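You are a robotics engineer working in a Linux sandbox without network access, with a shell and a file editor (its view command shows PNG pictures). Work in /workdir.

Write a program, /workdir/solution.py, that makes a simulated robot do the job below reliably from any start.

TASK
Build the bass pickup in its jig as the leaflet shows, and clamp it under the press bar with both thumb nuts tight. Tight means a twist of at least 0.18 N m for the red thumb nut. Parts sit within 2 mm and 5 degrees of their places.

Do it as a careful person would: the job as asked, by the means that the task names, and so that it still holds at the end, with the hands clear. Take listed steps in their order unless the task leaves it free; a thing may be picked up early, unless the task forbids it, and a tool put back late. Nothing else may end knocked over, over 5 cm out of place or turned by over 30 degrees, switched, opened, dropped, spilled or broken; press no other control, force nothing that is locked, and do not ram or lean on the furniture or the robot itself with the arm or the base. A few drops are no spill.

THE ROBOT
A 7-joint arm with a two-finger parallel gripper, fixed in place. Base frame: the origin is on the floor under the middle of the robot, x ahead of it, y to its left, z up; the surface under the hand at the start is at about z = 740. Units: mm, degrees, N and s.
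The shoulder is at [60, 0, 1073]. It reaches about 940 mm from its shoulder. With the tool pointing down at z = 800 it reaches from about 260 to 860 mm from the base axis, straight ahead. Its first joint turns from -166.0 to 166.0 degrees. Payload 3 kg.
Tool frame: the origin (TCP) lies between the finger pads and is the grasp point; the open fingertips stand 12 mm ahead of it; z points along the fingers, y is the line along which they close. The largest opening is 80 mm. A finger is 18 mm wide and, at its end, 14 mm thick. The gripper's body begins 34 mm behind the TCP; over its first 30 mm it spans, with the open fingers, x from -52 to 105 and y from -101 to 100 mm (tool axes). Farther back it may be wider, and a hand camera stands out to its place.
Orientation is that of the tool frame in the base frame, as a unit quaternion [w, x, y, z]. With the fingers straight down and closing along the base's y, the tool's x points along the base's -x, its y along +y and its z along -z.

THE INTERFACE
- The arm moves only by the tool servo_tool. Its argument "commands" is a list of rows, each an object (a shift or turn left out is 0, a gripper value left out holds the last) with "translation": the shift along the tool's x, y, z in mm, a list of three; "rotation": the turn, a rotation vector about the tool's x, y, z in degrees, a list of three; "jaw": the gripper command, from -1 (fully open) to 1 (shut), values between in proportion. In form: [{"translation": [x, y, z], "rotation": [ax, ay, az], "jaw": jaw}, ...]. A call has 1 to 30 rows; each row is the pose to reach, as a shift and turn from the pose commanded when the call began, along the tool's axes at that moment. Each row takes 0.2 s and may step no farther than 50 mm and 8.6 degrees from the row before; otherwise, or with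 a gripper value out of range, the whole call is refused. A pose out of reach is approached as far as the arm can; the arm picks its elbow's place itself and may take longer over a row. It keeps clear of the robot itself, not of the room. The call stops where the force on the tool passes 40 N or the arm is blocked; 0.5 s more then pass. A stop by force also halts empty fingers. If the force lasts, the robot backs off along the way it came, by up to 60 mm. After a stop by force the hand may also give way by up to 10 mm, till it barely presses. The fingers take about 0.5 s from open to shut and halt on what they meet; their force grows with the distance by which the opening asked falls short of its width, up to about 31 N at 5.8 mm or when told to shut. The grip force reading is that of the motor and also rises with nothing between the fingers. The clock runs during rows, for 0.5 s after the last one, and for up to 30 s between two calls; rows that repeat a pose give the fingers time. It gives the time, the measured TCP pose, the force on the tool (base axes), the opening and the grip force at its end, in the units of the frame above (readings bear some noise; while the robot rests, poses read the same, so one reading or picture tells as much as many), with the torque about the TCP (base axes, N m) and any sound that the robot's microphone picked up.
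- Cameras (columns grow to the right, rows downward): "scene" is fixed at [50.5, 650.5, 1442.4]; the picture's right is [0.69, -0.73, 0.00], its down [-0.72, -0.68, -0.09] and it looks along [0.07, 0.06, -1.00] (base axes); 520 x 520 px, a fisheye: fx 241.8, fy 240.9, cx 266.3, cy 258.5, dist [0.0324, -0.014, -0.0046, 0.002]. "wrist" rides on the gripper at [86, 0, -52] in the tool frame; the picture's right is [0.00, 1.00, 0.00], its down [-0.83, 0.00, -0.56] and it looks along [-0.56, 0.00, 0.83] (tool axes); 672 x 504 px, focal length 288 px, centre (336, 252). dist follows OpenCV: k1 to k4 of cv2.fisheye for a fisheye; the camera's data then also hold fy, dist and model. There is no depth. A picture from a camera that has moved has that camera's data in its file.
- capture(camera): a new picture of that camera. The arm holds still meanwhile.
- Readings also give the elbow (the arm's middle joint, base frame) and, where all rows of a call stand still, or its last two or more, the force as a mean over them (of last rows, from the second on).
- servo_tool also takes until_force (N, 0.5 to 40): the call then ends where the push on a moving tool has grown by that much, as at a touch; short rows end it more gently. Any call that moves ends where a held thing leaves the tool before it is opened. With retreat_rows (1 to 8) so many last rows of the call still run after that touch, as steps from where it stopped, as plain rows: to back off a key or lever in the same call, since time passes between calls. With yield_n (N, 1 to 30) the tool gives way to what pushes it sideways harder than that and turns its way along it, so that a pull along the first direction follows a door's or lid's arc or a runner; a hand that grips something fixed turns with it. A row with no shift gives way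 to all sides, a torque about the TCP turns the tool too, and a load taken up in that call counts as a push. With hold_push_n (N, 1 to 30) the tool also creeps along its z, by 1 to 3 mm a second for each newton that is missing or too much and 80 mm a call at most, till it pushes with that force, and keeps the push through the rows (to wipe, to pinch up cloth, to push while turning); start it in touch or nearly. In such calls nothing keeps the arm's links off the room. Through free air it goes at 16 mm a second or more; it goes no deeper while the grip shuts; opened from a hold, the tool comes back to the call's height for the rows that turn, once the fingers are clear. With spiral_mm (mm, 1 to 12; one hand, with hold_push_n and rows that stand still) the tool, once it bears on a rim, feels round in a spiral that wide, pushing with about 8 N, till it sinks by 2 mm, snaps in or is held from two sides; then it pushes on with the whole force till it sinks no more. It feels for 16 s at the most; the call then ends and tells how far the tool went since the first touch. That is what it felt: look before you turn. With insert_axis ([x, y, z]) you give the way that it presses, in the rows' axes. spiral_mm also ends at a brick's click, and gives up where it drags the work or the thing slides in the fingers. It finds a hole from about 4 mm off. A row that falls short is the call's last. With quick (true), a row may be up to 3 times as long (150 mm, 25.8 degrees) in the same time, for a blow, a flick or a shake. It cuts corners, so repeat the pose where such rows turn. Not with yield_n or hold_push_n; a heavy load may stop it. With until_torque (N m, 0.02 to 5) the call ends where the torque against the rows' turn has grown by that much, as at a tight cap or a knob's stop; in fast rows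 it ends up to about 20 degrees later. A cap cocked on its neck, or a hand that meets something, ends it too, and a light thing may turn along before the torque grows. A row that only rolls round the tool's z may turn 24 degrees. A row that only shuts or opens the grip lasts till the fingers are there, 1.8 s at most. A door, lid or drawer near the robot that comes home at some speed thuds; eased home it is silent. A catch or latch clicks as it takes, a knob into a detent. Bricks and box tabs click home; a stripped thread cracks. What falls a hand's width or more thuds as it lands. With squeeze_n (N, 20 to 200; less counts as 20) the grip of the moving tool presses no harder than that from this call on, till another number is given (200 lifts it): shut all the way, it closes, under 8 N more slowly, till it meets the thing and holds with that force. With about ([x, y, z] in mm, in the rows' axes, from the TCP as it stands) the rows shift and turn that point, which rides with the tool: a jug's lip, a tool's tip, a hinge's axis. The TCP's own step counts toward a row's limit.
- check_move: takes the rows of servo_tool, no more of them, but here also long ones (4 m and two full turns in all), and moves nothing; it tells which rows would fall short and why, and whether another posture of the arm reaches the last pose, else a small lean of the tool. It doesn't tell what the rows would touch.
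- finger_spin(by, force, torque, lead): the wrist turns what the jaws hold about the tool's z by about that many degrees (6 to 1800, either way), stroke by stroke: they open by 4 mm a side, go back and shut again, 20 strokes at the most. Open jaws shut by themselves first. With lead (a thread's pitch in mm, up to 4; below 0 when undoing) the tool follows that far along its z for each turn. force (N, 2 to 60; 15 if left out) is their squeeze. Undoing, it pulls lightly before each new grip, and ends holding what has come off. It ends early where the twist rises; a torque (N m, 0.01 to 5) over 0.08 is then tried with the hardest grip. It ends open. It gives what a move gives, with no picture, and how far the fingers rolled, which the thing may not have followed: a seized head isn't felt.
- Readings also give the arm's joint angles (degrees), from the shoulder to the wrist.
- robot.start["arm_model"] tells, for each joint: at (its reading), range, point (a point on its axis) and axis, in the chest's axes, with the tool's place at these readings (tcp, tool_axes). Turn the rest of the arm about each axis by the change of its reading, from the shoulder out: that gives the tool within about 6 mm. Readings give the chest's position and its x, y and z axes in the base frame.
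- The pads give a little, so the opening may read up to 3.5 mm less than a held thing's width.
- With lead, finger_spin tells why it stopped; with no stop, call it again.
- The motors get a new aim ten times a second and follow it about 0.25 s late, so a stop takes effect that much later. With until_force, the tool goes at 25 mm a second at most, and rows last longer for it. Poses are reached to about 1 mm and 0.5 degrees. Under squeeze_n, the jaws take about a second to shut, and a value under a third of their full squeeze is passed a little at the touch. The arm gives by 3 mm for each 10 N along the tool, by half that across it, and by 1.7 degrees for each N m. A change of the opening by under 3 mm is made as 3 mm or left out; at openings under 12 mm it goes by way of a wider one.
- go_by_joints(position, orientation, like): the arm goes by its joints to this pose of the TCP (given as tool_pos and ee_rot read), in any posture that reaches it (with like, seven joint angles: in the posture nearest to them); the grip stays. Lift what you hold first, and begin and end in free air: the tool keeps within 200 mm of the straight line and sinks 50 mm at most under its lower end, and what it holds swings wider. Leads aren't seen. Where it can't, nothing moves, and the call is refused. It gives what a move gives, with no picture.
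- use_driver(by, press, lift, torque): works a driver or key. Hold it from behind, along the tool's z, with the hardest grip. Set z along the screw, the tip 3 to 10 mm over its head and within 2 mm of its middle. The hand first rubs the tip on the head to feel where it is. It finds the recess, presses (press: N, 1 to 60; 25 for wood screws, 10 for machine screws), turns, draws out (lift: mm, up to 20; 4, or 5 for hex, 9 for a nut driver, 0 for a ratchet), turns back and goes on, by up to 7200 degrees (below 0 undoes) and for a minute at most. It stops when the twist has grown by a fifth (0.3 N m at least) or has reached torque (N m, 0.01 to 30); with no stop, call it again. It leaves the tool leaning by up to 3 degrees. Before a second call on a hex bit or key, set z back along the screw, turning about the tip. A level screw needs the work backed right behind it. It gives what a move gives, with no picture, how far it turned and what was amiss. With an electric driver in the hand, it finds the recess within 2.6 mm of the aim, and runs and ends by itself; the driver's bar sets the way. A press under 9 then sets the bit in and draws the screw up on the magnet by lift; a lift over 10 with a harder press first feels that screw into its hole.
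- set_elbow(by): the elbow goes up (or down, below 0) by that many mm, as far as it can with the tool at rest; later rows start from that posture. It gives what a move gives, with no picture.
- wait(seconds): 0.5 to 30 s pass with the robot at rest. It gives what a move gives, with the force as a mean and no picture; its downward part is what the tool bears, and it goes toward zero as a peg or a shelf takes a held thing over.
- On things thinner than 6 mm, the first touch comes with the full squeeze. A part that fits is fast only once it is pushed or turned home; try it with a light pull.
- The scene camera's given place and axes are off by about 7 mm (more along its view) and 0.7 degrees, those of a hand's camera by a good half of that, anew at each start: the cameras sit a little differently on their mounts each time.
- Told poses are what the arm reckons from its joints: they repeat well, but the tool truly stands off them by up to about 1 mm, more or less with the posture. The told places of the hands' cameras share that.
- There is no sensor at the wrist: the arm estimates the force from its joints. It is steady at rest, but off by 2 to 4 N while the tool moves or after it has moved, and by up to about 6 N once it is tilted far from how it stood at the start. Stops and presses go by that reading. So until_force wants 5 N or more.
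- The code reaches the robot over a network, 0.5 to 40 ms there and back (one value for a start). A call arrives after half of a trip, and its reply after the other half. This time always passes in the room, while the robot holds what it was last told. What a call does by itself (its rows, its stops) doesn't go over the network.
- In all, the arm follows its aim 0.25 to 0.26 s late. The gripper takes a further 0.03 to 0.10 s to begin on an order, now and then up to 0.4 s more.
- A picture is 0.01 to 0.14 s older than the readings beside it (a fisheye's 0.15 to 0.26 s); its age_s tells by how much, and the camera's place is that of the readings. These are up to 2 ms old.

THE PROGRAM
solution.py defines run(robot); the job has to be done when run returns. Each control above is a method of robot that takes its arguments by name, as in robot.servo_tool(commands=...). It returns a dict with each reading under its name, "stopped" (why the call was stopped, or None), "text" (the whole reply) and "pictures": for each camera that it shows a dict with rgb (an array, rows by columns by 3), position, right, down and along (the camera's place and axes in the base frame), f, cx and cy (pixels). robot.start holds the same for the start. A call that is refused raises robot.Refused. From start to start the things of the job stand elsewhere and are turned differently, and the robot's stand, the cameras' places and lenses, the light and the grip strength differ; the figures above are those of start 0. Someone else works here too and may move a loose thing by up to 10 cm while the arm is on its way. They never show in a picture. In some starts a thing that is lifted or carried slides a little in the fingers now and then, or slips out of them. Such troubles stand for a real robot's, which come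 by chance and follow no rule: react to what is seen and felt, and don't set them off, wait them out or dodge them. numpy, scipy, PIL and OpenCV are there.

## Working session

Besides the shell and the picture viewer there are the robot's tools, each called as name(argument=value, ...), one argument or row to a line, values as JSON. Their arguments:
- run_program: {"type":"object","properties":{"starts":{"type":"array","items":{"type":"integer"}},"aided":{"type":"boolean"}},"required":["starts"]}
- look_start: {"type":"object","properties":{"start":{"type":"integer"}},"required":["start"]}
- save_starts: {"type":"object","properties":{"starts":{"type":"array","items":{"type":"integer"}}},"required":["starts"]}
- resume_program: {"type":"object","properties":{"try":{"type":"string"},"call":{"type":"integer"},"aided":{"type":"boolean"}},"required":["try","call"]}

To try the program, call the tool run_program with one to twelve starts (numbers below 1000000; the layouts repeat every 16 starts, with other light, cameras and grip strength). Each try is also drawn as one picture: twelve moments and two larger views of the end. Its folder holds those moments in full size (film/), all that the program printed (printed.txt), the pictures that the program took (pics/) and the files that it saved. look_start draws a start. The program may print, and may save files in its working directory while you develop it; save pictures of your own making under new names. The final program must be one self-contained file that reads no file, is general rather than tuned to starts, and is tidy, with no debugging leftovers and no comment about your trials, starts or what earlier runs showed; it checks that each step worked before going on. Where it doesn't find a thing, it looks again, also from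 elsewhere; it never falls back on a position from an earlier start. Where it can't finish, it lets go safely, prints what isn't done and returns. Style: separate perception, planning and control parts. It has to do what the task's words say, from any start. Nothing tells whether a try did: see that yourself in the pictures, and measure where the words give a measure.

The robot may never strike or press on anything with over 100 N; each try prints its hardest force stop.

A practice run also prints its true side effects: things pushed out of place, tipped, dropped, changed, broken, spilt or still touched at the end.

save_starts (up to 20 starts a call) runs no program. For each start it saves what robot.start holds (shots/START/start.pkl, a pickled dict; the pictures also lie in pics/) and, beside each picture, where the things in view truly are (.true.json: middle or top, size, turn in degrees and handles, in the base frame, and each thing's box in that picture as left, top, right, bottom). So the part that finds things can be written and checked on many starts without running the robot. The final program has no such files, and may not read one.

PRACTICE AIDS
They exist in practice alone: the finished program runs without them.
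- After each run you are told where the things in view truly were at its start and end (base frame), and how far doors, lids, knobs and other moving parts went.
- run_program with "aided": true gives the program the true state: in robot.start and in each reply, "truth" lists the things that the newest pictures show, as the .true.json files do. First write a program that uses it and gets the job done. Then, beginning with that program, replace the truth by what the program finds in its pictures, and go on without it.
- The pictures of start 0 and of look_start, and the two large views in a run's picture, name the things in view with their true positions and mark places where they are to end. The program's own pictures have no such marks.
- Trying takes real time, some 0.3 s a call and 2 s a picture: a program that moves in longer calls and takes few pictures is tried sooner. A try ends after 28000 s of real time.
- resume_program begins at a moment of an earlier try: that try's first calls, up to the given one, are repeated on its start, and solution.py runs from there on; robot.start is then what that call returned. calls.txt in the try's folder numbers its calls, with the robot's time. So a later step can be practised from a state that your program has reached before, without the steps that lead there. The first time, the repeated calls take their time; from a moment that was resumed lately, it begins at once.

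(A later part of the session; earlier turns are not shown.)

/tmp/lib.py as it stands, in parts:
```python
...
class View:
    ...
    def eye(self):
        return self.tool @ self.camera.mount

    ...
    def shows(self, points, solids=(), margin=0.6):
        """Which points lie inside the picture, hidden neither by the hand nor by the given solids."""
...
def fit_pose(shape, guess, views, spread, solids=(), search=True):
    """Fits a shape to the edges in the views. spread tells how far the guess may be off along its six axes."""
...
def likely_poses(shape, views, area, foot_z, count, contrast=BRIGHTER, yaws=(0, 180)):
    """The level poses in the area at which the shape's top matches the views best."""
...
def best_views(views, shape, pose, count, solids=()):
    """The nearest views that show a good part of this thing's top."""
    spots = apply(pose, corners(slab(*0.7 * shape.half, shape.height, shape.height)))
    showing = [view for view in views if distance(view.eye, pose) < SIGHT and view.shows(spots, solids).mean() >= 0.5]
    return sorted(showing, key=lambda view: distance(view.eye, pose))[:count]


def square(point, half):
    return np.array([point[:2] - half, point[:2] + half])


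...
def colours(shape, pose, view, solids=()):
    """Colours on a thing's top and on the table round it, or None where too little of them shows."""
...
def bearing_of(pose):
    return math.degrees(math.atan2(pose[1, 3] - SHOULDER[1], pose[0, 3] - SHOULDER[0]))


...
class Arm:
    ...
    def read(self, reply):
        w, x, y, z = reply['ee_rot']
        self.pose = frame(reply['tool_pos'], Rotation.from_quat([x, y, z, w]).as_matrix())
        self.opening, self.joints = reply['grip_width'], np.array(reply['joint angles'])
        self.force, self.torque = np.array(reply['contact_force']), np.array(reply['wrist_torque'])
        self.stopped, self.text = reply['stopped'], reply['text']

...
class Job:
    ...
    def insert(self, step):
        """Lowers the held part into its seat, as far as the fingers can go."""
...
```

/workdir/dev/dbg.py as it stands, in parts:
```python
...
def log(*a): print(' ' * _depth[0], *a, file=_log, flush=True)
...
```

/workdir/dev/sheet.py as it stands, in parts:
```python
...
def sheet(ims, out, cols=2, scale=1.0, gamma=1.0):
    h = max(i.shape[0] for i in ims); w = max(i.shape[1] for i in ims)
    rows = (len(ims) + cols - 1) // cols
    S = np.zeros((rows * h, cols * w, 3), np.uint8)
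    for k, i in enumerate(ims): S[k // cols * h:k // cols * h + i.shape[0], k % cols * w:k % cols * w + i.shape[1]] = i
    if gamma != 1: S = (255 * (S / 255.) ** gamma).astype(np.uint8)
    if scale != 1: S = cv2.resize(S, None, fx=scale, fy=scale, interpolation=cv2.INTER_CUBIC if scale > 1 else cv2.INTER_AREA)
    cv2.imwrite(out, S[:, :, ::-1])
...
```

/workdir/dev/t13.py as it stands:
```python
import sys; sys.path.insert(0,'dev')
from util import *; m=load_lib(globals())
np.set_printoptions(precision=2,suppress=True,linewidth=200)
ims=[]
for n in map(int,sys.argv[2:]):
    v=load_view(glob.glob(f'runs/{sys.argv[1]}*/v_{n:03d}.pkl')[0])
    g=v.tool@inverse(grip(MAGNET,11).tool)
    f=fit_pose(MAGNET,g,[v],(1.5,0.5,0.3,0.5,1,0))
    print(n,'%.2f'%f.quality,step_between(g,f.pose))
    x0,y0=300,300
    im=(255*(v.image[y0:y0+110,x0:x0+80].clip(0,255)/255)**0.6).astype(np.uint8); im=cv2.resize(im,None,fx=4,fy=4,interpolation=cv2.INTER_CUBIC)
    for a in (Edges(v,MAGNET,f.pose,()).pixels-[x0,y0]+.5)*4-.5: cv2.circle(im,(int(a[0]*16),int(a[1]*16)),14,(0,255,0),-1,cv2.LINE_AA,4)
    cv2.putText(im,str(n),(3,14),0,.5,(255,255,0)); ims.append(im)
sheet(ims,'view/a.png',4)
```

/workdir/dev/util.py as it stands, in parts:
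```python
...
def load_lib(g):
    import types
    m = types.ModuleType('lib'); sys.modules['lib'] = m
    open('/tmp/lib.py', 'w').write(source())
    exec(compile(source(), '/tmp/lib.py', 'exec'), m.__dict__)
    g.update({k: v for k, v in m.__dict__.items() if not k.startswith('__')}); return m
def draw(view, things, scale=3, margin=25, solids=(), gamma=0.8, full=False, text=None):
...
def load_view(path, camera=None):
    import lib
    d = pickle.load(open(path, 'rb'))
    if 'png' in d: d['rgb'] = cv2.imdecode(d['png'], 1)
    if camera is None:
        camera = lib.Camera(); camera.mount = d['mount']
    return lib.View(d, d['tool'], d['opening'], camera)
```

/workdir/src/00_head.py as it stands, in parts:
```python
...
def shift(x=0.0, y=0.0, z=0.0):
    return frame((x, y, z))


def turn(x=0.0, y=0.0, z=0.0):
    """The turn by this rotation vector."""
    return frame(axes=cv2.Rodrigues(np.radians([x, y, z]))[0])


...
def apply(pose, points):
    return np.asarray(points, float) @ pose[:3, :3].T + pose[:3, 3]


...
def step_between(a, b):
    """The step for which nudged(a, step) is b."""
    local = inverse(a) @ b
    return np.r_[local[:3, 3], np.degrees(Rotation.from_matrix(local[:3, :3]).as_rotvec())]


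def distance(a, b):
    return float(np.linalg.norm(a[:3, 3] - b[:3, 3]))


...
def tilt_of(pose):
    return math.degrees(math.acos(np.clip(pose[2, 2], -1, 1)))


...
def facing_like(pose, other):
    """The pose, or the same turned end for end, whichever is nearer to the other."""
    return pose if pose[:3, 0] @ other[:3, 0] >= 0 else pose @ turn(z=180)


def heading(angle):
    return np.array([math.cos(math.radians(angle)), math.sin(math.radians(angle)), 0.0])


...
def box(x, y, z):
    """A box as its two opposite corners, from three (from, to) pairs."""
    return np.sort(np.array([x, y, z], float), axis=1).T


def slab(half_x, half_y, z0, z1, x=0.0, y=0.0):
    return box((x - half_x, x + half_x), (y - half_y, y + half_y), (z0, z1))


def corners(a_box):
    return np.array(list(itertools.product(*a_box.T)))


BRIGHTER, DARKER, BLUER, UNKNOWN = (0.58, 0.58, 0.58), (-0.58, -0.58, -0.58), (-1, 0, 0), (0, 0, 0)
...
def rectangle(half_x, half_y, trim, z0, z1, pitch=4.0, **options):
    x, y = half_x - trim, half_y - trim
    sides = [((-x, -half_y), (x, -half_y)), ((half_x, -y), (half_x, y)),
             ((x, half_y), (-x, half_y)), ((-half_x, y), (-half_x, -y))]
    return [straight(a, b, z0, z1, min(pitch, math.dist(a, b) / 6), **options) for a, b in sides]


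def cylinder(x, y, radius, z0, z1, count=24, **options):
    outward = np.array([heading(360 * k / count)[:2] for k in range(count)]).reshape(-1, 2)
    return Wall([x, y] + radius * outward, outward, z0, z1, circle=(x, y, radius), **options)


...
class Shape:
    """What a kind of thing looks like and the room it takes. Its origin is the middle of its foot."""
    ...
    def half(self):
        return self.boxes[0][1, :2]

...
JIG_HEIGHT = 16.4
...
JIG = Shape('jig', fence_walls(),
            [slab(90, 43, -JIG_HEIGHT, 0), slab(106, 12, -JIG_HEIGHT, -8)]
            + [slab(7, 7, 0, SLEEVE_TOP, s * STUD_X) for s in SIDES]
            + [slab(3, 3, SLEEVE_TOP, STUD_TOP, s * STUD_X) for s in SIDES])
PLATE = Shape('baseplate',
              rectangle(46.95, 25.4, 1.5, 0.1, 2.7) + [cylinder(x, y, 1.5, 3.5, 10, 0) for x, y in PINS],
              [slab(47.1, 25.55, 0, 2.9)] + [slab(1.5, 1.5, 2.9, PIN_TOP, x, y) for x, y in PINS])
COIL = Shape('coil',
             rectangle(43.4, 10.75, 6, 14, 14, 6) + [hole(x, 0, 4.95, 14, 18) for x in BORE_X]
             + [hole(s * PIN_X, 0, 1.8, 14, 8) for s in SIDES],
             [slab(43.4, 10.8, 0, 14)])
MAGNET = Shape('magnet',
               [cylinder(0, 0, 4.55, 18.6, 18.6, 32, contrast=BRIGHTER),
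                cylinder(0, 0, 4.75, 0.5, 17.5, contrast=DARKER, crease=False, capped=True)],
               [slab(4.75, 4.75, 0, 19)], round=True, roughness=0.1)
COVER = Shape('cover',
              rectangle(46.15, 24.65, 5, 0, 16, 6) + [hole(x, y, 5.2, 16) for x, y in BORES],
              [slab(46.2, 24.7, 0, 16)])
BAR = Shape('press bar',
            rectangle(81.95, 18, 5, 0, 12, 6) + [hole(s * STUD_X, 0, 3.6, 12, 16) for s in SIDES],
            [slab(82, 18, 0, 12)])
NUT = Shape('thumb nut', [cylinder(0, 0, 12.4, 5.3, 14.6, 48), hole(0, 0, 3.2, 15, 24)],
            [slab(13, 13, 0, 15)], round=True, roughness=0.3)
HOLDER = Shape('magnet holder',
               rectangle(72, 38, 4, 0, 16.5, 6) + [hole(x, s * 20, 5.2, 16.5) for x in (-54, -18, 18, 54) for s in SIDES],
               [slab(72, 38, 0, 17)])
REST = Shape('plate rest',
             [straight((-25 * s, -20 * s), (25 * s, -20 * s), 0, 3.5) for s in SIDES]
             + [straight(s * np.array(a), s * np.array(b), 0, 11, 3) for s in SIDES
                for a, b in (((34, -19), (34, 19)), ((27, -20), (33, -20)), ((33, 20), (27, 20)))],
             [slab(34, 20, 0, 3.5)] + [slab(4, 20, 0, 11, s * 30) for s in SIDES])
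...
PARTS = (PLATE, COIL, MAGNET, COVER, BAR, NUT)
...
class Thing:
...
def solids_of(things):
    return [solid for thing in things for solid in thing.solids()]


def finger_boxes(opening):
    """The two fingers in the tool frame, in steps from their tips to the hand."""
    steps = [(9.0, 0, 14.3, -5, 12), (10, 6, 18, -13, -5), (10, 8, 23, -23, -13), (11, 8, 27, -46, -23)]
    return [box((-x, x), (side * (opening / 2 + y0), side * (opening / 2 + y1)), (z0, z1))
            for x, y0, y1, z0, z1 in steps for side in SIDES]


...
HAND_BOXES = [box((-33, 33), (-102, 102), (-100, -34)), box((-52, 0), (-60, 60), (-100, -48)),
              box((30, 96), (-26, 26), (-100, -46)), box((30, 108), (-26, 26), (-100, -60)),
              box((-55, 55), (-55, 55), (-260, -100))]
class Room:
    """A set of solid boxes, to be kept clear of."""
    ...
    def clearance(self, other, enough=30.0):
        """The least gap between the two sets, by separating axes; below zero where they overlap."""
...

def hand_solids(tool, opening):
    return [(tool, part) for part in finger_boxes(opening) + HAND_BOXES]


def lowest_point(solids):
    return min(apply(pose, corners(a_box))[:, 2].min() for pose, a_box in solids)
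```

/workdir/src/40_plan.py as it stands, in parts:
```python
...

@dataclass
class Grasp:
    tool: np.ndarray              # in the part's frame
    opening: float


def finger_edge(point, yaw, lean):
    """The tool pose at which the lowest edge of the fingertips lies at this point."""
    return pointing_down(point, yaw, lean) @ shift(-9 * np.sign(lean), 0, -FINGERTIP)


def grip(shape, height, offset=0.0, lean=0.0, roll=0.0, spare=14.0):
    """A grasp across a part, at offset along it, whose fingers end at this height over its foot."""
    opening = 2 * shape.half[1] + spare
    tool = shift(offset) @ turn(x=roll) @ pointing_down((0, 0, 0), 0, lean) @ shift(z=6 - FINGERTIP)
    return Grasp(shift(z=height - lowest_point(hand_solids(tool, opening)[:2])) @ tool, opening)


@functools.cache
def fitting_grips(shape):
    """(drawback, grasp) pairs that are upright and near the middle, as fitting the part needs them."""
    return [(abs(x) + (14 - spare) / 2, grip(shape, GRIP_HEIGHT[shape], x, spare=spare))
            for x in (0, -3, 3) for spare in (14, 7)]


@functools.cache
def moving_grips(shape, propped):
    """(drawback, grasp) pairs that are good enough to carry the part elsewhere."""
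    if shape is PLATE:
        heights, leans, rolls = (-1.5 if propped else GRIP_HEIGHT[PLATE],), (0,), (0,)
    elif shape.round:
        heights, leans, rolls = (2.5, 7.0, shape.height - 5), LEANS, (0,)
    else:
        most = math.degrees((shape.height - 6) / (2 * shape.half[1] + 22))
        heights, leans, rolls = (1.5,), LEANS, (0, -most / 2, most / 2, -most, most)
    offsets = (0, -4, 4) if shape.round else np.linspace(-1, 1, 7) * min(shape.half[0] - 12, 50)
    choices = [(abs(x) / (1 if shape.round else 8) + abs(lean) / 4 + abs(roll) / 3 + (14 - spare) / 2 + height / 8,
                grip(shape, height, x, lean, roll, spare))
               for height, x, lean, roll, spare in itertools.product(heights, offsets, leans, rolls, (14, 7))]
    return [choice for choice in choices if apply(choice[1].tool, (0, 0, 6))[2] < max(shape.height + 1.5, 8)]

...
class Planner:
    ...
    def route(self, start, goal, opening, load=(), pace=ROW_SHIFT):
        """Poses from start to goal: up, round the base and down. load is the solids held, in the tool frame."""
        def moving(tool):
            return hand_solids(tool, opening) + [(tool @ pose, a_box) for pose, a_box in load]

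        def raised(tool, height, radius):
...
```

```bash
cd /workdir; python3 - <<'E'
s=open('src/00_head.py').read()
a=s.index("MAGNET = Shape("); b=s.index("COVER = Shape(")
s=s[:a]+'''MAGNET = Shape('magnet', [cylinder(0, 0, 4.75, 0.7, 18.3, 32), cylinder(0, 0, 4.05, 19, 19, 32)],
               [slab(4.75, 4.75, 0, 19)], round=True)
# From afar a magnet shows as a bright dot on a dark stalk or, when it has fallen over, as a bright stroke.
STANDING_MAGNET = Shape('magnet',
                        [cylinder(0, 0, 4.55, 18.6, 18.6, 32, contrast=BRIGHTER),
                         cylinder(0, 0, 4.75, 0.5, 17.5, contrast=DARKER, crease=False, capped=True)],
                        MAGNET.boxes, round=True, roughness=0.1)
LYING_MAGNET = Shape('magnet', rectangle(9, 3.2, 0.5, 7, 7, contrast=BRIGHTER), [slab(9.5, 4.75, 0, 9.5)], roughness=0.8)
'''+s[b:]
s=s.replace('''def hand_solids(tool, opening):
    return [(tool, part) for part in finger_boxes(opening) + HAND_BOXES]
''','''def hand_solids(tool, opening):
    return [(tool, part) for part in finger_boxes(opening) + HAND_BOXES]


def swept_hand(opening):
    """The boxes, in the tool frame, that the hand may fill at this or any smaller opening."""
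    return [box(part[:, 0], (-part[1, 1], part[1, 1]), part[:, 2]) for part in finger_boxes(opening)[::2]] + HAND_BOXES
''')
open('src/00_head.py','w').write(s)

s=open('src/40_plan.py').read()
s=s.replace('''        def moving(tool):
            return hand_solids(tool, opening) + [(tool @ pose, a_box) for pose, a_box in load]
''','''        solids = [(np.eye(4), part) for part in swept_hand(opening)] + list(load)

        def moving(tool):
            return [(tool @ pose, a_box) for pose, a_box in solids]
''')
open('src/40_plan.py','w').write(s)

open('src/25_things.py','w').write('''

@dataclass
class Appearance:
    """One way in which a kind of thing shows from afar."""
    shape: Shape
    tint: tuple                   # ranges of its top's brightness, redness and yellowness, as log ratios to the bench
    outline: Shape = None         # what stands for it in the search, where that is not its own shape
    within: np.ndarray = field(default_factory=shift)   # its pose in the frame of that outline


APPEARANCES = [Appearance(HOLDER, ((0.4, 1.2), (0.05, 0.3), (0.15, 0.45))),
               Appearance(COVER, ((0.5, 1.6), (-0.12, 0.12), (-0.1, 0.25))),
               Appearance(BAR, ((-0.3, 0.7), (0.15, 0.6), (0.05, 0.4))),
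               Appearance(PLATE, ((0.1, 1.6), (-0.15, 0.3), (0.1, 0.9))),
               Appearance(REST, ((0.3, 1.0), (0.05, 0.3), (0.15, 0.45))),
               Appearance(NUT, ((-0.4, 0.8), (0.4, 1.5), (-0.1, 0.3))),
               Appearance(COIL, ((-0.8, 0.4), (-0.1, 0.12), (-0.1, 0.12))),
               Appearance(MAGNET, ((0.1, 1.6), (-0.1, 0.1), (-0.1, 0.12)), STANDING_MAGNET),
               Appearance(MAGNET, ((0.1, 1.6), (-0.1, 0.1), (-0.1, 0.12)), LYING_MAGNET, shift(-9.5, 0, 4.75) @ turn(y=90))]
STOCK = {HOLDER: 1, REST: 1, PLATE: 1, COIL: 2, MAGNET: 8, COVER: 1, BAR: 1, NUT: 2}
BENCH_AREA = np.array([[-100.0, -620.0], [1020.0, 940.0]])


def has_tint(shape, tint, pose, views, solids):
    """Whether the top of a thing at this pose has that tint."""
    samples = [found for found in (colours(shape, pose, view, solids) for view in views) if found]
    if not samples:
        return False
    red, green, blue = np.median([np.log(np.median(top, 0) + 10) - np.log(np.median(ring, 0) + 10)
                                  for top, ring in samples], axis=0)
    return all(low < value < high for value, (low, high) in zip(((red + green + blue) / 3, red - green, green - blue), tint))


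def resting_spread(shape, pose, spread):
    """How far a thing at rest may be off along its six axes, if it may be off by spread along the bench."""
    if tilt_of(pose) > 80:
        return 0.3, spread, spread, 3 * spread, 0, 0
    if tilt_of(pose) > 3:
        return spread, spread, 1, 1.5, 1, 0 if shape.round else spread
    return spread, spread, 0.3, 0, 0, 0 if shape.round else spread


def fit_resting(shape, guess, views, solids):
    """Fits a thing that lies flat on the bench or, where that fits much better, propped up on something."""
    flat = fit_pose(shape, guess, views, resting_spread(shape, guess, 1.5), solids)
    if shape.round or shape not in PARTS or flat.quality > 0.8:
        return flat
    fits = []
    for way in (heading(angle)[:2] for angle in range(0, 360, 45)):
        raised = guess @ shift(z=7) @ turn(*way * math.degrees(7 / (np.abs(way) @ shape.half[::-1])))
        fit = fit_pose(shape, raised, views, (2, 2, 2, 3, 2, 2), solids)
        heights = apply(fit.pose, corners(slab(*shape.half, 0, 0)))[:, 2] - guess[2, 3]
        if abs(heights.min()) < 2.5 and np.ptp(heights) > 8:
            fits.append(fit)
    best = max(fits, key=lambda fit: fit.quality, default=flat)
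    return best if best.quality > flat.quality + 0.15 else flat


def has_room(thing, others):
    """Whether the core of the thing lies outside all the others."""
    core = [(thing.pose, slab(*thing.shape.half / 2, 0.5, thing.shape.height))]
    return Room(core).clearance(Room(solids_of(others))) > 0


def find_things(appearance, views, area, foot_z, others, count):
    """Up to count things of this appearance in the area, the clearest first, none of them inside one of the others."""
    found, outline = [], appearance.outline or appearance.shape
    for score, guess in likely_poses(outline, views, area, foot_z, 3 * count + 20):
        if score < 0.25 or len(found) == count:
            break
        solids = solids_of(others + found)
        near = best_views(views, outline, guess, 3, solids)
        if has_tint(outline, appearance.tint, guess, near, solids):
            fit = fit_resting(outline, guess, near, solids)
            thing = Thing(appearance.shape, fit.pose @ appearance.within)
            thing.score, thing.q = score, fit.quality
            if fit.quality > 0.35 and has_room(thing, others + found):
                found.append(thing)
    return found


class Bench:
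    """What is known of the things on the bench."""

    def __init__(self, jig, leaflet):
        self.jig = Thing(JIG, facing_like(jig, turn(z=bearing_of(jig) + 45)))
        self.table_z = jig[2, 3] - JIG_HEIGHT
        self.fixed, self.built, self.loose = [self.jig, leaflet], [], []

    def things(self, without=None):
        return [thing for thing in self.fixed + self.built + self.loose if thing is not without]

    def lying_about(self, shape):
        return [thing for thing in self.loose if thing.shape is shape]

    def missing(self, shape):
        return STOCK[shape] - sum(thing.shape is shape for thing in self.things())

    def outline(self):
        """A polygon that is sure to lie on the bench, since things stand at all its corners."""
        feet = [apply(thing.pose, corners(thing.shape.boxes[0]))[:, :2] for thing in [self.jig] + self.loose]
        return cv2.convexHull(np.vstack(feet).astype(np.float32))

    def refit(self, thing, views, spread=2.0):
        """Sharpens a thing's pose from these views. Tells whether they show it there."""
        shape, solids = thing.shape, solids_of(self.things(thing))
        near = best_views(views, shape, thing.pose, 3, solids)
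        fit = fit_pose(shape, thing.pose, near, resting_spread(shape, thing.pose, spread), solids)
        if fit.quality > 0.4:
            thing.pose = fit.pose
        return fit.quality > 0.4

    def update(self, views, area):
        """Finds the loose things in the area anew, as far as the views show it."""
        shown = [thing for thing in self.loose if np.all((thing.pose[:2, 3] > area[0]) & (thing.pose[:2, 3] < area[1]))
                 and best_views(views, thing.shape, thing.pose, 1)]
        self.loose = [thing for thing in self.loose if thing not in shown]
        for appearance in APPEARANCES:
            if self.missing(appearance.shape):
                self.loose += find_things(appearance, views, area, self.table_z, self.things(), self.missing(appearance.shape))
        for thing in shown:
            if self.missing(thing.shape) and has_room(thing, self.things()) and self.refit(thing, views, 1.0):
                self.loose.append(thing)
''')
E
cat > dev/t15.py <<'E'
import sys; sys.path.insert(0,'dev')
from util import *; m=load_lib(globals()); import inv
np.set_printoptions(precision=1,suppress=True,linewidth=200)
vs=[load_view(f) for f in sorted(glob.glob('runs/012*/v_*.pkl'))]
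others=[t for t in inv.things(0) if t.shape not in (PLATE,COIL,MAGNET)]
for name,V,area in (('local',vs[62:66],square(np.array([633,270.]),150)),('survey',vs[106:122],BENCH_AREA),('survey2',vs[122:138],BENCH_AREA),('first',vs[1:17],BENCH_AREA)):
    for ap in APPEARANCES[-2:]:
        print(name,[(round(t.score,2),round(t.q,2),apply(t.pose,(0,0,9.5)).round().tolist()) for t in find_things(ap,V,area,740,others,4)])
t=find_things(APPEARANCES[-1],vs[62:66],square(np.array([560,280.]),30),740,others,1)[0]
ims=[]
for v in vs[62:]:
    if distance(v.eye,t.pose)<170 and v.shows(t.pose[None,:3,3])[0]:
        f=fit_pose(MAGNET,t.pose,[v],resting_spread(MAGNET,t.pose,2)); print('%.2f'%f.quality,step_between(t.pose,f.pose)); ims.append(draw(v,[(MAGNET,f.pose)],3,8))
sheet(ims[:6],'view/a.png',6)
E
python3 dev/t15.py; cp view/a.png view/b.png; python3 dev/t13.py 012 57 58 59 73 74 75 79 80
```

```text
local [(0.81, 0.92, [546.0, 158.0, 749.0])]
local [(0.79, 0.93, [557.0, 281.0, 745.0])]
survey []
survey [(0.77, 0.94, [556.0, 280.0, 745.0]), (0.33, 0.44, [223.0, 259.0, 745.0]), (0.31, 0.47, [223.0, 294.0, 745.0]), (0.31, 0.52, [223.0, 321.0, 745.0])]
survey2 []
survey2 [(0.7, 0.87, [556.0, 281.0, 745.0]), (0.32, 0.53, [221.0, 257.0, 745.0]), (0.32, 0.5, [856.0, 146.0, 745.0])]
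first [(0.42, 0.62, [477.0, 170.0, 750.0]), (0.33, 0.51, [899.0, 76.0, 749.0]), (0.32, 0.69, [544.0, 155.0, 750.0])]
first [(0.27, 0.63, [947.0, 141.0, 745.0]), (0.26, 0.49, [253.0, -396.0, 745.0])]
0.63 [ 0.   0.4  0.   6.1  0.  -0. ]
0.55 [ 0.   0.5 -0.4  6.2 -0.   0. ]
0.59 [ 0.   0.6  0.2  5.5 -0.   0. ]
0.60 [ 0.   0.5 -0.2  5.9 -0.   0. ]
0.52 [-0.   0.4 -0.1  3.7 -0.   0. ]
0.53 [-0.   0.  -0.1  2.6 -0.   0. ]
0.50 [-0.  -0.1 -0.4  3.1 -0.  -0. ]
0.51 [ 0.   0.2 -0.4  3.5 -0.  -0. ]
0.51 [ 0.  -0.3 -0.6  2.2  0.   0. ]
0.50 [ 0.  -1.4 -0.3 -2.7 -0.  -0. ]
0.59 [ 0.   0.5 -0.1  5.8  0.   0. ]
0.57 [-0.   0.5 -0.1  6.1 -0.  -0. ]
0.53 [-0.   0.  -0.1  3.4  0.  -0. ]
0.48 [ 0.  -0.2 -0.3  1.6  0.  -0. ]
0.54 [ 0.   0.2 -0.   2.9 -0.   0. ]
57 0.65 [-0.52  0.37 -0.13 -0.11 -0.09 -0.  ]
58 0.63 [ 0.72 -0.03 -0.04 -0.05  0.02 -0.  ]
59 0.75 [ 0.76 -0.07 -0.03 -0.07  0.02 -0.  ]
73 0.63 [-0.12  0.69 -0.03 -0.2  -0.57  0.  ]
74 0.53 [ 0.18 -0.01 -0.06  0.09 -0.45  0.  ]
75 0.70 [ 0.06 -0.01 -0.08  0.08 -0.2   0.  ]
79 0.77 [ 0.77  0.05 -0.03  0.14  0.    0.  ]
80 0.80 [ 0.62  0.02 -0.02  0.07  0.26  0.  ]
```

View /workdir/view/a.png

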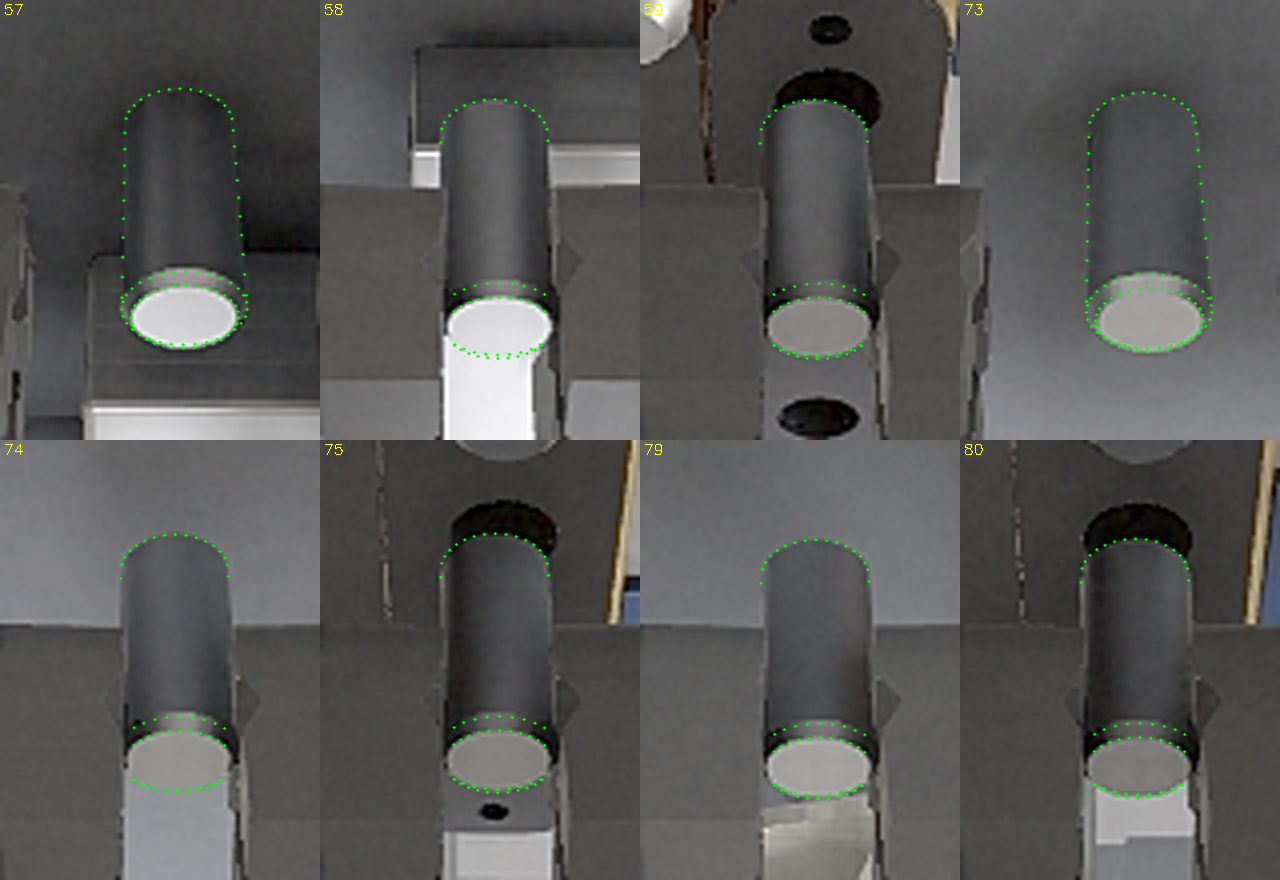

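```bash
cd /workdir && ls && wc -l src/*.py dev/*.py && cat src/00_head.py
```

```text
dev
pics
runs
shots
solution.py
src
start0
view
   299 src/00_head.py
   205 src/10_fit.py
   155 src/20_find.py
   124 src/25_things.py
    83 src/30_reach.py
   200 src/40_plan.py
    97 src/50_arm.py
   344 src/60_job.py
    44 dev/base.py
     5 dev/build.py
    66 dev/dbg.py
    13 dev/inv.py
     9 dev/kin.py
     8 dev/m1.py
    31 dev/m2.py
    30 dev/m3.py
    45 dev/m4.py
    15 dev/m5.py
   110 dev/met.py
    23 dev/sheet.py
    10 dev/show.py
    22 dev/t1.py
     3 dev/t10.py
    31 dev/t11.py
    11 dev/t12.py
    14 dev/t13.py
    11 dev/t14.py
    14 dev/t15.py
    20 dev/t2.py
     9 dev/t3.py
    16 dev/t4.py
    16 dev/t5.py
    22 dev/t6.py
    19 dev/t7.py
    24 dev/t8.py
    16 dev/t9.py
     7 dev/truth.py
    29 dev/util.py
    68 dev/x1.py
    16 dev/x2.py
    15 dev/x3.py
    16 dev/x4.py
    22 dev/x5.py
    12 dev/x_survey.py
    29 dev/xlib.py
    68 dev/xpick.py
  2446 total
"""Builds a bass pickup in its jig and clamps it under the press bar.

Order of work (from the leaflet): baseplate, two coils, eight rod magnets, cover, press bar, two thumb nuts.
The file has five parts: geometry and shapes, perception, planning, control, and the job itself.
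Lengths are in mm, angles in degrees; a pose is a 4 x 4 matrix in the base frame unless said otherwise.
"""
import functools
import heapq
import itertools
import math
from dataclasses import dataclass, field

import cv2
import numpy as np
from scipy import ndimage
from scipy.spatial.transform import Rotation


# ======================================================================================================================
# Geometry and shapes
# ======================================================================================================================

def frame(position=(0, 0, 0), axes=None):
    pose = np.eye(4)
    pose[:3, 3] = position
    if axes is not None:
        pose[:3, :3] = axes
    return pose


def shift(x=0.0, y=0.0, z=0.0):
    return frame((x, y, z))


def turn(x=0.0, y=0.0, z=0.0):
    """The turn by this rotation vector."""
    return frame(axes=cv2.Rodrigues(np.radians([x, y, z]))[0])


def level(x, y, z, yaw=0.0):
    return shift(x, y, z) @ turn(z=yaw)


def inverse(pose):
    return frame(-pose[:3, :3].T @ pose[:3, 3], pose[:3, :3].T)


def apply(pose, points):
    return np.asarray(points, float) @ pose[:3, :3].T + pose[:3, 3]


def nudged(pose, step):
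    """The pose shifted by step[:3] and turned by step[3:] along its own axes."""
    return pose @ shift(*step[:3]) @ turn(*step[3:])


def step_between(a, b):
    """The step for which nudged(a, step) is b."""
    local = inverse(a) @ b
    return np.r_[local[:3, 3], np.degrees(Rotation.from_matrix(local[:3, :3]).as_rotvec())]


def distance(a, b):
    return float(np.linalg.norm(a[:3, 3] - b[:3, 3]))


def yaw_of(pose):
    return math.degrees(math.atan2(pose[1, 0], pose[0, 0]))


def tilt_of(pose):
    return math.degrees(math.acos(np.clip(pose[2, 2], -1, 1)))


def wrap(angle, period=360.0):
    return (angle + period / 2) % period - period / 2


def facing_like(pose, other):
    """The pose, or the same turned end for end, whichever is nearer to the other."""
    return pose if pose[:3, 0] @ other[:3, 0] >= 0 else pose @ turn(z=180)


def heading(angle):
    return np.array([math.cos(math.radians(angle)), math.sin(math.radians(angle)), 0.0])


def unit(vectors):
    return vectors / np.maximum(np.linalg.norm(vectors, axis=-1, keepdims=True), 1e-9)


def box(x, y, z):
    """A box as its two opposite corners, from three (from, to) pairs."""
    return np.sort(np.array([x, y, z], float), axis=1).T


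def slab(half_x, half_y, z0, z1, x=0.0, y=0.0):
    return box((x - half_x, x + half_x), (y - half_y, y + half_y), (z0, z1))


def corners(a_box):
    return np.array(list(itertools.product(*a_box.T)))


BRIGHTER, DARKER, BLUER, UNKNOWN = (0.58, 0.58, 0.58), (-0.58, -0.58, -0.58), (-1, 0, 0), (0, 0, 0)


@dataclass
class Wall:
    """Sample points of an upright wall. Its upper and lower borders show as edges in a picture."""
    xy: np.ndarray
    outward: np.ndarray
    z0: float
    z1: float
    contrast: tuple = UNKNOWN     # how the colour inside differs from that outside
    crease: bool = True           # whether the border between two visible faces shows
    capped: bool = False          # whether another wall stands for its upper border
    circle: tuple = None          # (x, y, radius) of a round wall


def straight(a, b, z0, z1, pitch=4.0, **options):
    """A flat wall from a to b whose outside lies on the right."""
    a, b = np.array(a, float), np.array(b, float)
    count = max(2, round(np.linalg.norm(b - a) / pitch))
    along = unit(b - a)
    xy = a + (b - a) * (np.arange(count)[:, None] + 0.5) / count
    return Wall(xy, np.tile([along[1], -along[0]], (count, 1)), z0, z1, **options)


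def rectangle(half_x, half_y, trim, z0, z1, pitch=4.0, **options):
    x, y = half_x - trim, half_y - trim
    sides = [((-x, -half_y), (x, -half_y)), ((half_x, -y), (half_x, y)),
             ((x, half_y), (-x, half_y)), ((-half_x, y), (-half_x, -y))]
    return [straight(a, b, z0, z1, min(pitch, math.dist(a, b) / 6), **options) for a, b in sides]


def cylinder(x, y, radius, z0, z1, count=24, **options):
    outward = np.array([heading(360 * k / count)[:2] for k in range(count)]).reshape(-1, 2)
    return Wall([x, y] + radius * outward, outward, z0, z1, circle=(x, y, radius), **options)


def hole(x, y, radius, z, count=12):
    rim = cylinder(x, y, radius, z, z, count)
    return Wall(rim.xy, -rim.outward, z, z, BRIGHTER)


@dataclass(eq=False)
class Shape:
    """What a kind of thing looks like and the room it takes. Its origin is the middle of its foot."""
    name: str
    walls: list
    boxes: list
    round: bool = False
    roughness: float = 0.0        # how far the true outline strays from the walls

    @property
    def half(self):
        return self.boxes[0][1, :2]

    @property
    def height(self):
        return self.boxes[0][1, 2]


TABLE_Z = 740.0
JIG_HEIGHT = 16.4
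ROW_Y = 11.2                      # the two coils lie this far to each side of the middle
BORE_X = (-28.5, -9.5, 9.5, 28.5)
PIN_X = 38.5
PIN_TOP = 12.0
STUD_X = 68.0
SLEEVE_TOP = 22.1
STUD_TOP = 45.2
SIDES = (1, -1)
PINS = [(a * PIN_X, b * ROW_Y) for a in SIDES for b in SIDES]
BORES = [(x, b * ROW_Y) for b in SIDES for x in BORE_X]


def fence_walls():
    """The blue fence round the nest: two U-shaped halves."""
    x, y, thick, gap, trim = 47.45, 25.95, 4.85, 16.5, 1.2
    ring = [(gap, y + thick), (gap, y), (x, y), (x, -y), (gap, -y), (gap, -y - thick),
            (x + thick, -y - thick), (x + thick, y + thick)]
    walls = []
    for side in SIDES:
        points = side * np.array(ring)
        for a, b in zip(points, np.roll(points, -1, axis=0)):
            inset = trim * unit(b - a)
            walls.append(straight(a + inset, b - inset, 0, 2.25, contrast=BLUER, crease=False))
    return walls


JIG = Shape('jig', fence_walls(),
            [slab(90, 43, -JIG_HEIGHT, 0), slab(106, 12, -JIG_HEIGHT, -8)]
            + [slab(7, 7, 0, SLEEVE_TOP, s * STUD_X) for s in SIDES]
            + [slab(3, 3, SLEEVE_TOP, STUD_TOP, s * STUD_X) for s in SIDES])
PLATE = Shape('baseplate',
              rectangle(46.95, 25.4, 1.5, 0.1, 2.7) + [cylinder(x, y, 1.5, 3.5, 10, 0) for x, y in PINS],
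              [slab(47.1, 25.55, 0, 2.9)] + [slab(1.5, 1.5, 2.9, PIN_TOP, x, y) for x, y in PINS])
COIL = Shape('coil',
             rectangle(43.4, 10.75, 6, 14, 14, 6) + [hole(x, 0, 4.95, 14, 18) for x in BORE_X]
             + [hole(s * PIN_X, 0, 1.8, 14, 8) for s in SIDES],
             [slab(43.4, 10.8, 0, 14)])
MAGNET = Shape('magnet', [cylinder(0, 0, 4.75, 0.7, 18.3, 32), cylinder(0, 0, 4.05, 19, 19, 32)],
               [slab(4.75, 4.75, 0, 19)], round=True)
# From afar a magnet shows as a bright dot on a dark stalk or, when it has fallen over, as a bright stroke.
STANDING_MAGNET = Shape('magnet',
                        [cylinder(0, 0, 4.55, 18.6, 18.6, 32, contrast=BRIGHTER),
                         cylinder(0, 0, 4.75, 0.5, 17.5, contrast=DARKER, crease=False, capped=True)],
                        MAGNET.boxes, round=True, roughness=0.1)
LYING_MAGNET = Shape('magnet', rectangle(9, 3.2, 0.5, 7, 7, contrast=BRIGHTER), [slab(9.5, 4.75, 0, 9.5)], roughness=0.8)
COVER = Shape('cover',
              rectangle(46.15, 24.65, 5, 0, 16, 6) + [hole(x, y, 5.2, 16) for x, y in BORES],
              [slab(46.2, 24.7, 0, 16)])
BAR = Shape('press bar',
            rectangle(81.95, 18, 5, 0, 12, 6) + [hole(s * STUD_X, 0, 3.6, 12, 16) for s in SIDES],
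            [slab(82, 18, 0, 12)])
NUT = Shape('thumb nut', [cylinder(0, 0, 12.4, 5.3, 14.6, 48), hole(0, 0, 3.2, 15, 24)],
            [slab(13, 13, 0, 15)], round=True, roughness=0.3)
HOLDER = Shape('magnet holder',
               rectangle(72, 38, 4, 0, 16.5, 6) + [hole(x, s * 20, 5.2, 16.5) for x in (-54, -18, 18, 54) for s in SIDES],
               [slab(72, 38, 0, 17)])
REST = Shape('plate rest',
             [straight((-25 * s, -20 * s), (25 * s, -20 * s), 0, 3.5) for s in SIDES]
             + [straight(s * np.array(a), s * np.array(b), 0, 11, 3) for s in SIDES
                for a, b in (((34, -19), (34, 19)), ((27, -20), (33, -20)), ((33, 20), (27, 20)))],
             [slab(34, 20, 0, 3.5)] + [slab(4, 20, 0, 11, s * 30) for s in SIDES])
LEAFLET_SLOPE = turn(x=54)
LEAFLET_FOOT = Shape('leaflet', [straight((-210, 0), (210, 0), 1, 1, contrast=BRIGHTER)], [slab(210, 1, 0, 1)])
LEAFLET = Shape('leaflet',
                [straight(a, b, 0, 0, 8, contrast=BRIGHTER)
                 for a, b in itertools.pairwise([(-210, 200), (-210, 0), (210, 0), (210, 200)])],
                [box((-212, 212), (0, 330), (-8, 2))])
PARTS = (PLATE, COIL, MAGNET, COVER, BAR, NUT)


@dataclass(eq=False)
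class Thing:
    shape: Shape
    pose: np.ndarray

    def solids(self):
        return [(self.pose, a_box) for a_box in self.shape.boxes]


def solids_of(things):
    return [solid for thing in things for solid in thing.solids()]


def finger_boxes(opening):
    """The two fingers in the tool frame, in steps from their tips to the hand."""
    steps = [(9.0, 0, 14.3, -5, 12), (10, 6, 18, -13, -5), (10, 8, 23, -23, -13), (11, 8, 27, -46, -23)]
    return [box((-x, x), (side * (opening / 2 + y0), side * (opening / 2 + y1)), (z0, z1))
            for x, y0, y1, z0, z1 in steps for side in SIDES]


FINGERTIP = 12.0
HAND_BOXES = [box((-33, 33), (-102, 102), (-100, -34)), box((-52, 0), (-60, 60), (-100, -48)),
              box((30, 96), (-26, 26), (-100, -46)), box((30, 108), (-26, 26), (-100, -60)),
              box((-55, 55), (-55, 55), (-260, -100))]


class Room:
    """A set of solid boxes, to be kept clear of."""

    def __init__(self, solids):
        poses = np.array([pose for pose, _ in solids])
        boxes = np.array([a_box for _, a_box in solids])
        self.axes = poses[:, :3, :3].transpose(0, 2, 1)
        self.middles = poses[:, :3, 3] + np.einsum('nij,nj->ni', poses[:, :3, :3], boxes.mean(1))
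        self.halves = (boxes[:, 1] - boxes[:, 0]) / 2

    def clearance(self, other, enough=30.0):
        """The least gap between the two sets, by separating axes; below zero where they overlap."""
        apart = other.middles[None] - self.middles[:, None]
        sizes = np.linalg.norm(self.halves, axis=1)[:, None] + np.linalg.norm(other.halves, axis=1)
        i, j = np.nonzero(np.linalg.norm(apart, axis=2) < sizes + enough)
        if not len(i):
            return enough
        a, b = self.axes[i], other.axes[j]
        crossed = np.cross(a[:, :, None], b[:, None]).reshape(-1, 9, 3)
        axes = unit(np.concatenate([a, b, crossed], axis=1))
        gaps = (np.abs(axes @ apart[i, j][..., None]) - np.abs(axes @ a.transpose(0, 2, 1)) @ self.halves[i][..., None]
                - np.abs(axes @ b.transpose(0, 2, 1)) @ other.halves[j][..., None])
        gaps[np.linalg.norm(axes, axis=2) < 0.5] = -np.inf
        return min(enough, float(gaps.max(1).min()))


def hand_solids(tool, opening):
    return [(tool, part) for part in finger_boxes(opening) + HAND_BOXES]


def swept_hand(opening):
    """The boxes, in the tool frame, that the hand may fill at this or any smaller opening."""
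    return [box(part[:, 0], (-part[1, 1], part[1, 1]), part[:, 2]) for part in finger_boxes(opening)[::2]] + HAND_BOXES


def lowest_point(solids):
    return min(apply(pose, corners(a_box))[:, 2].min() for pose, a_box in solids)
```

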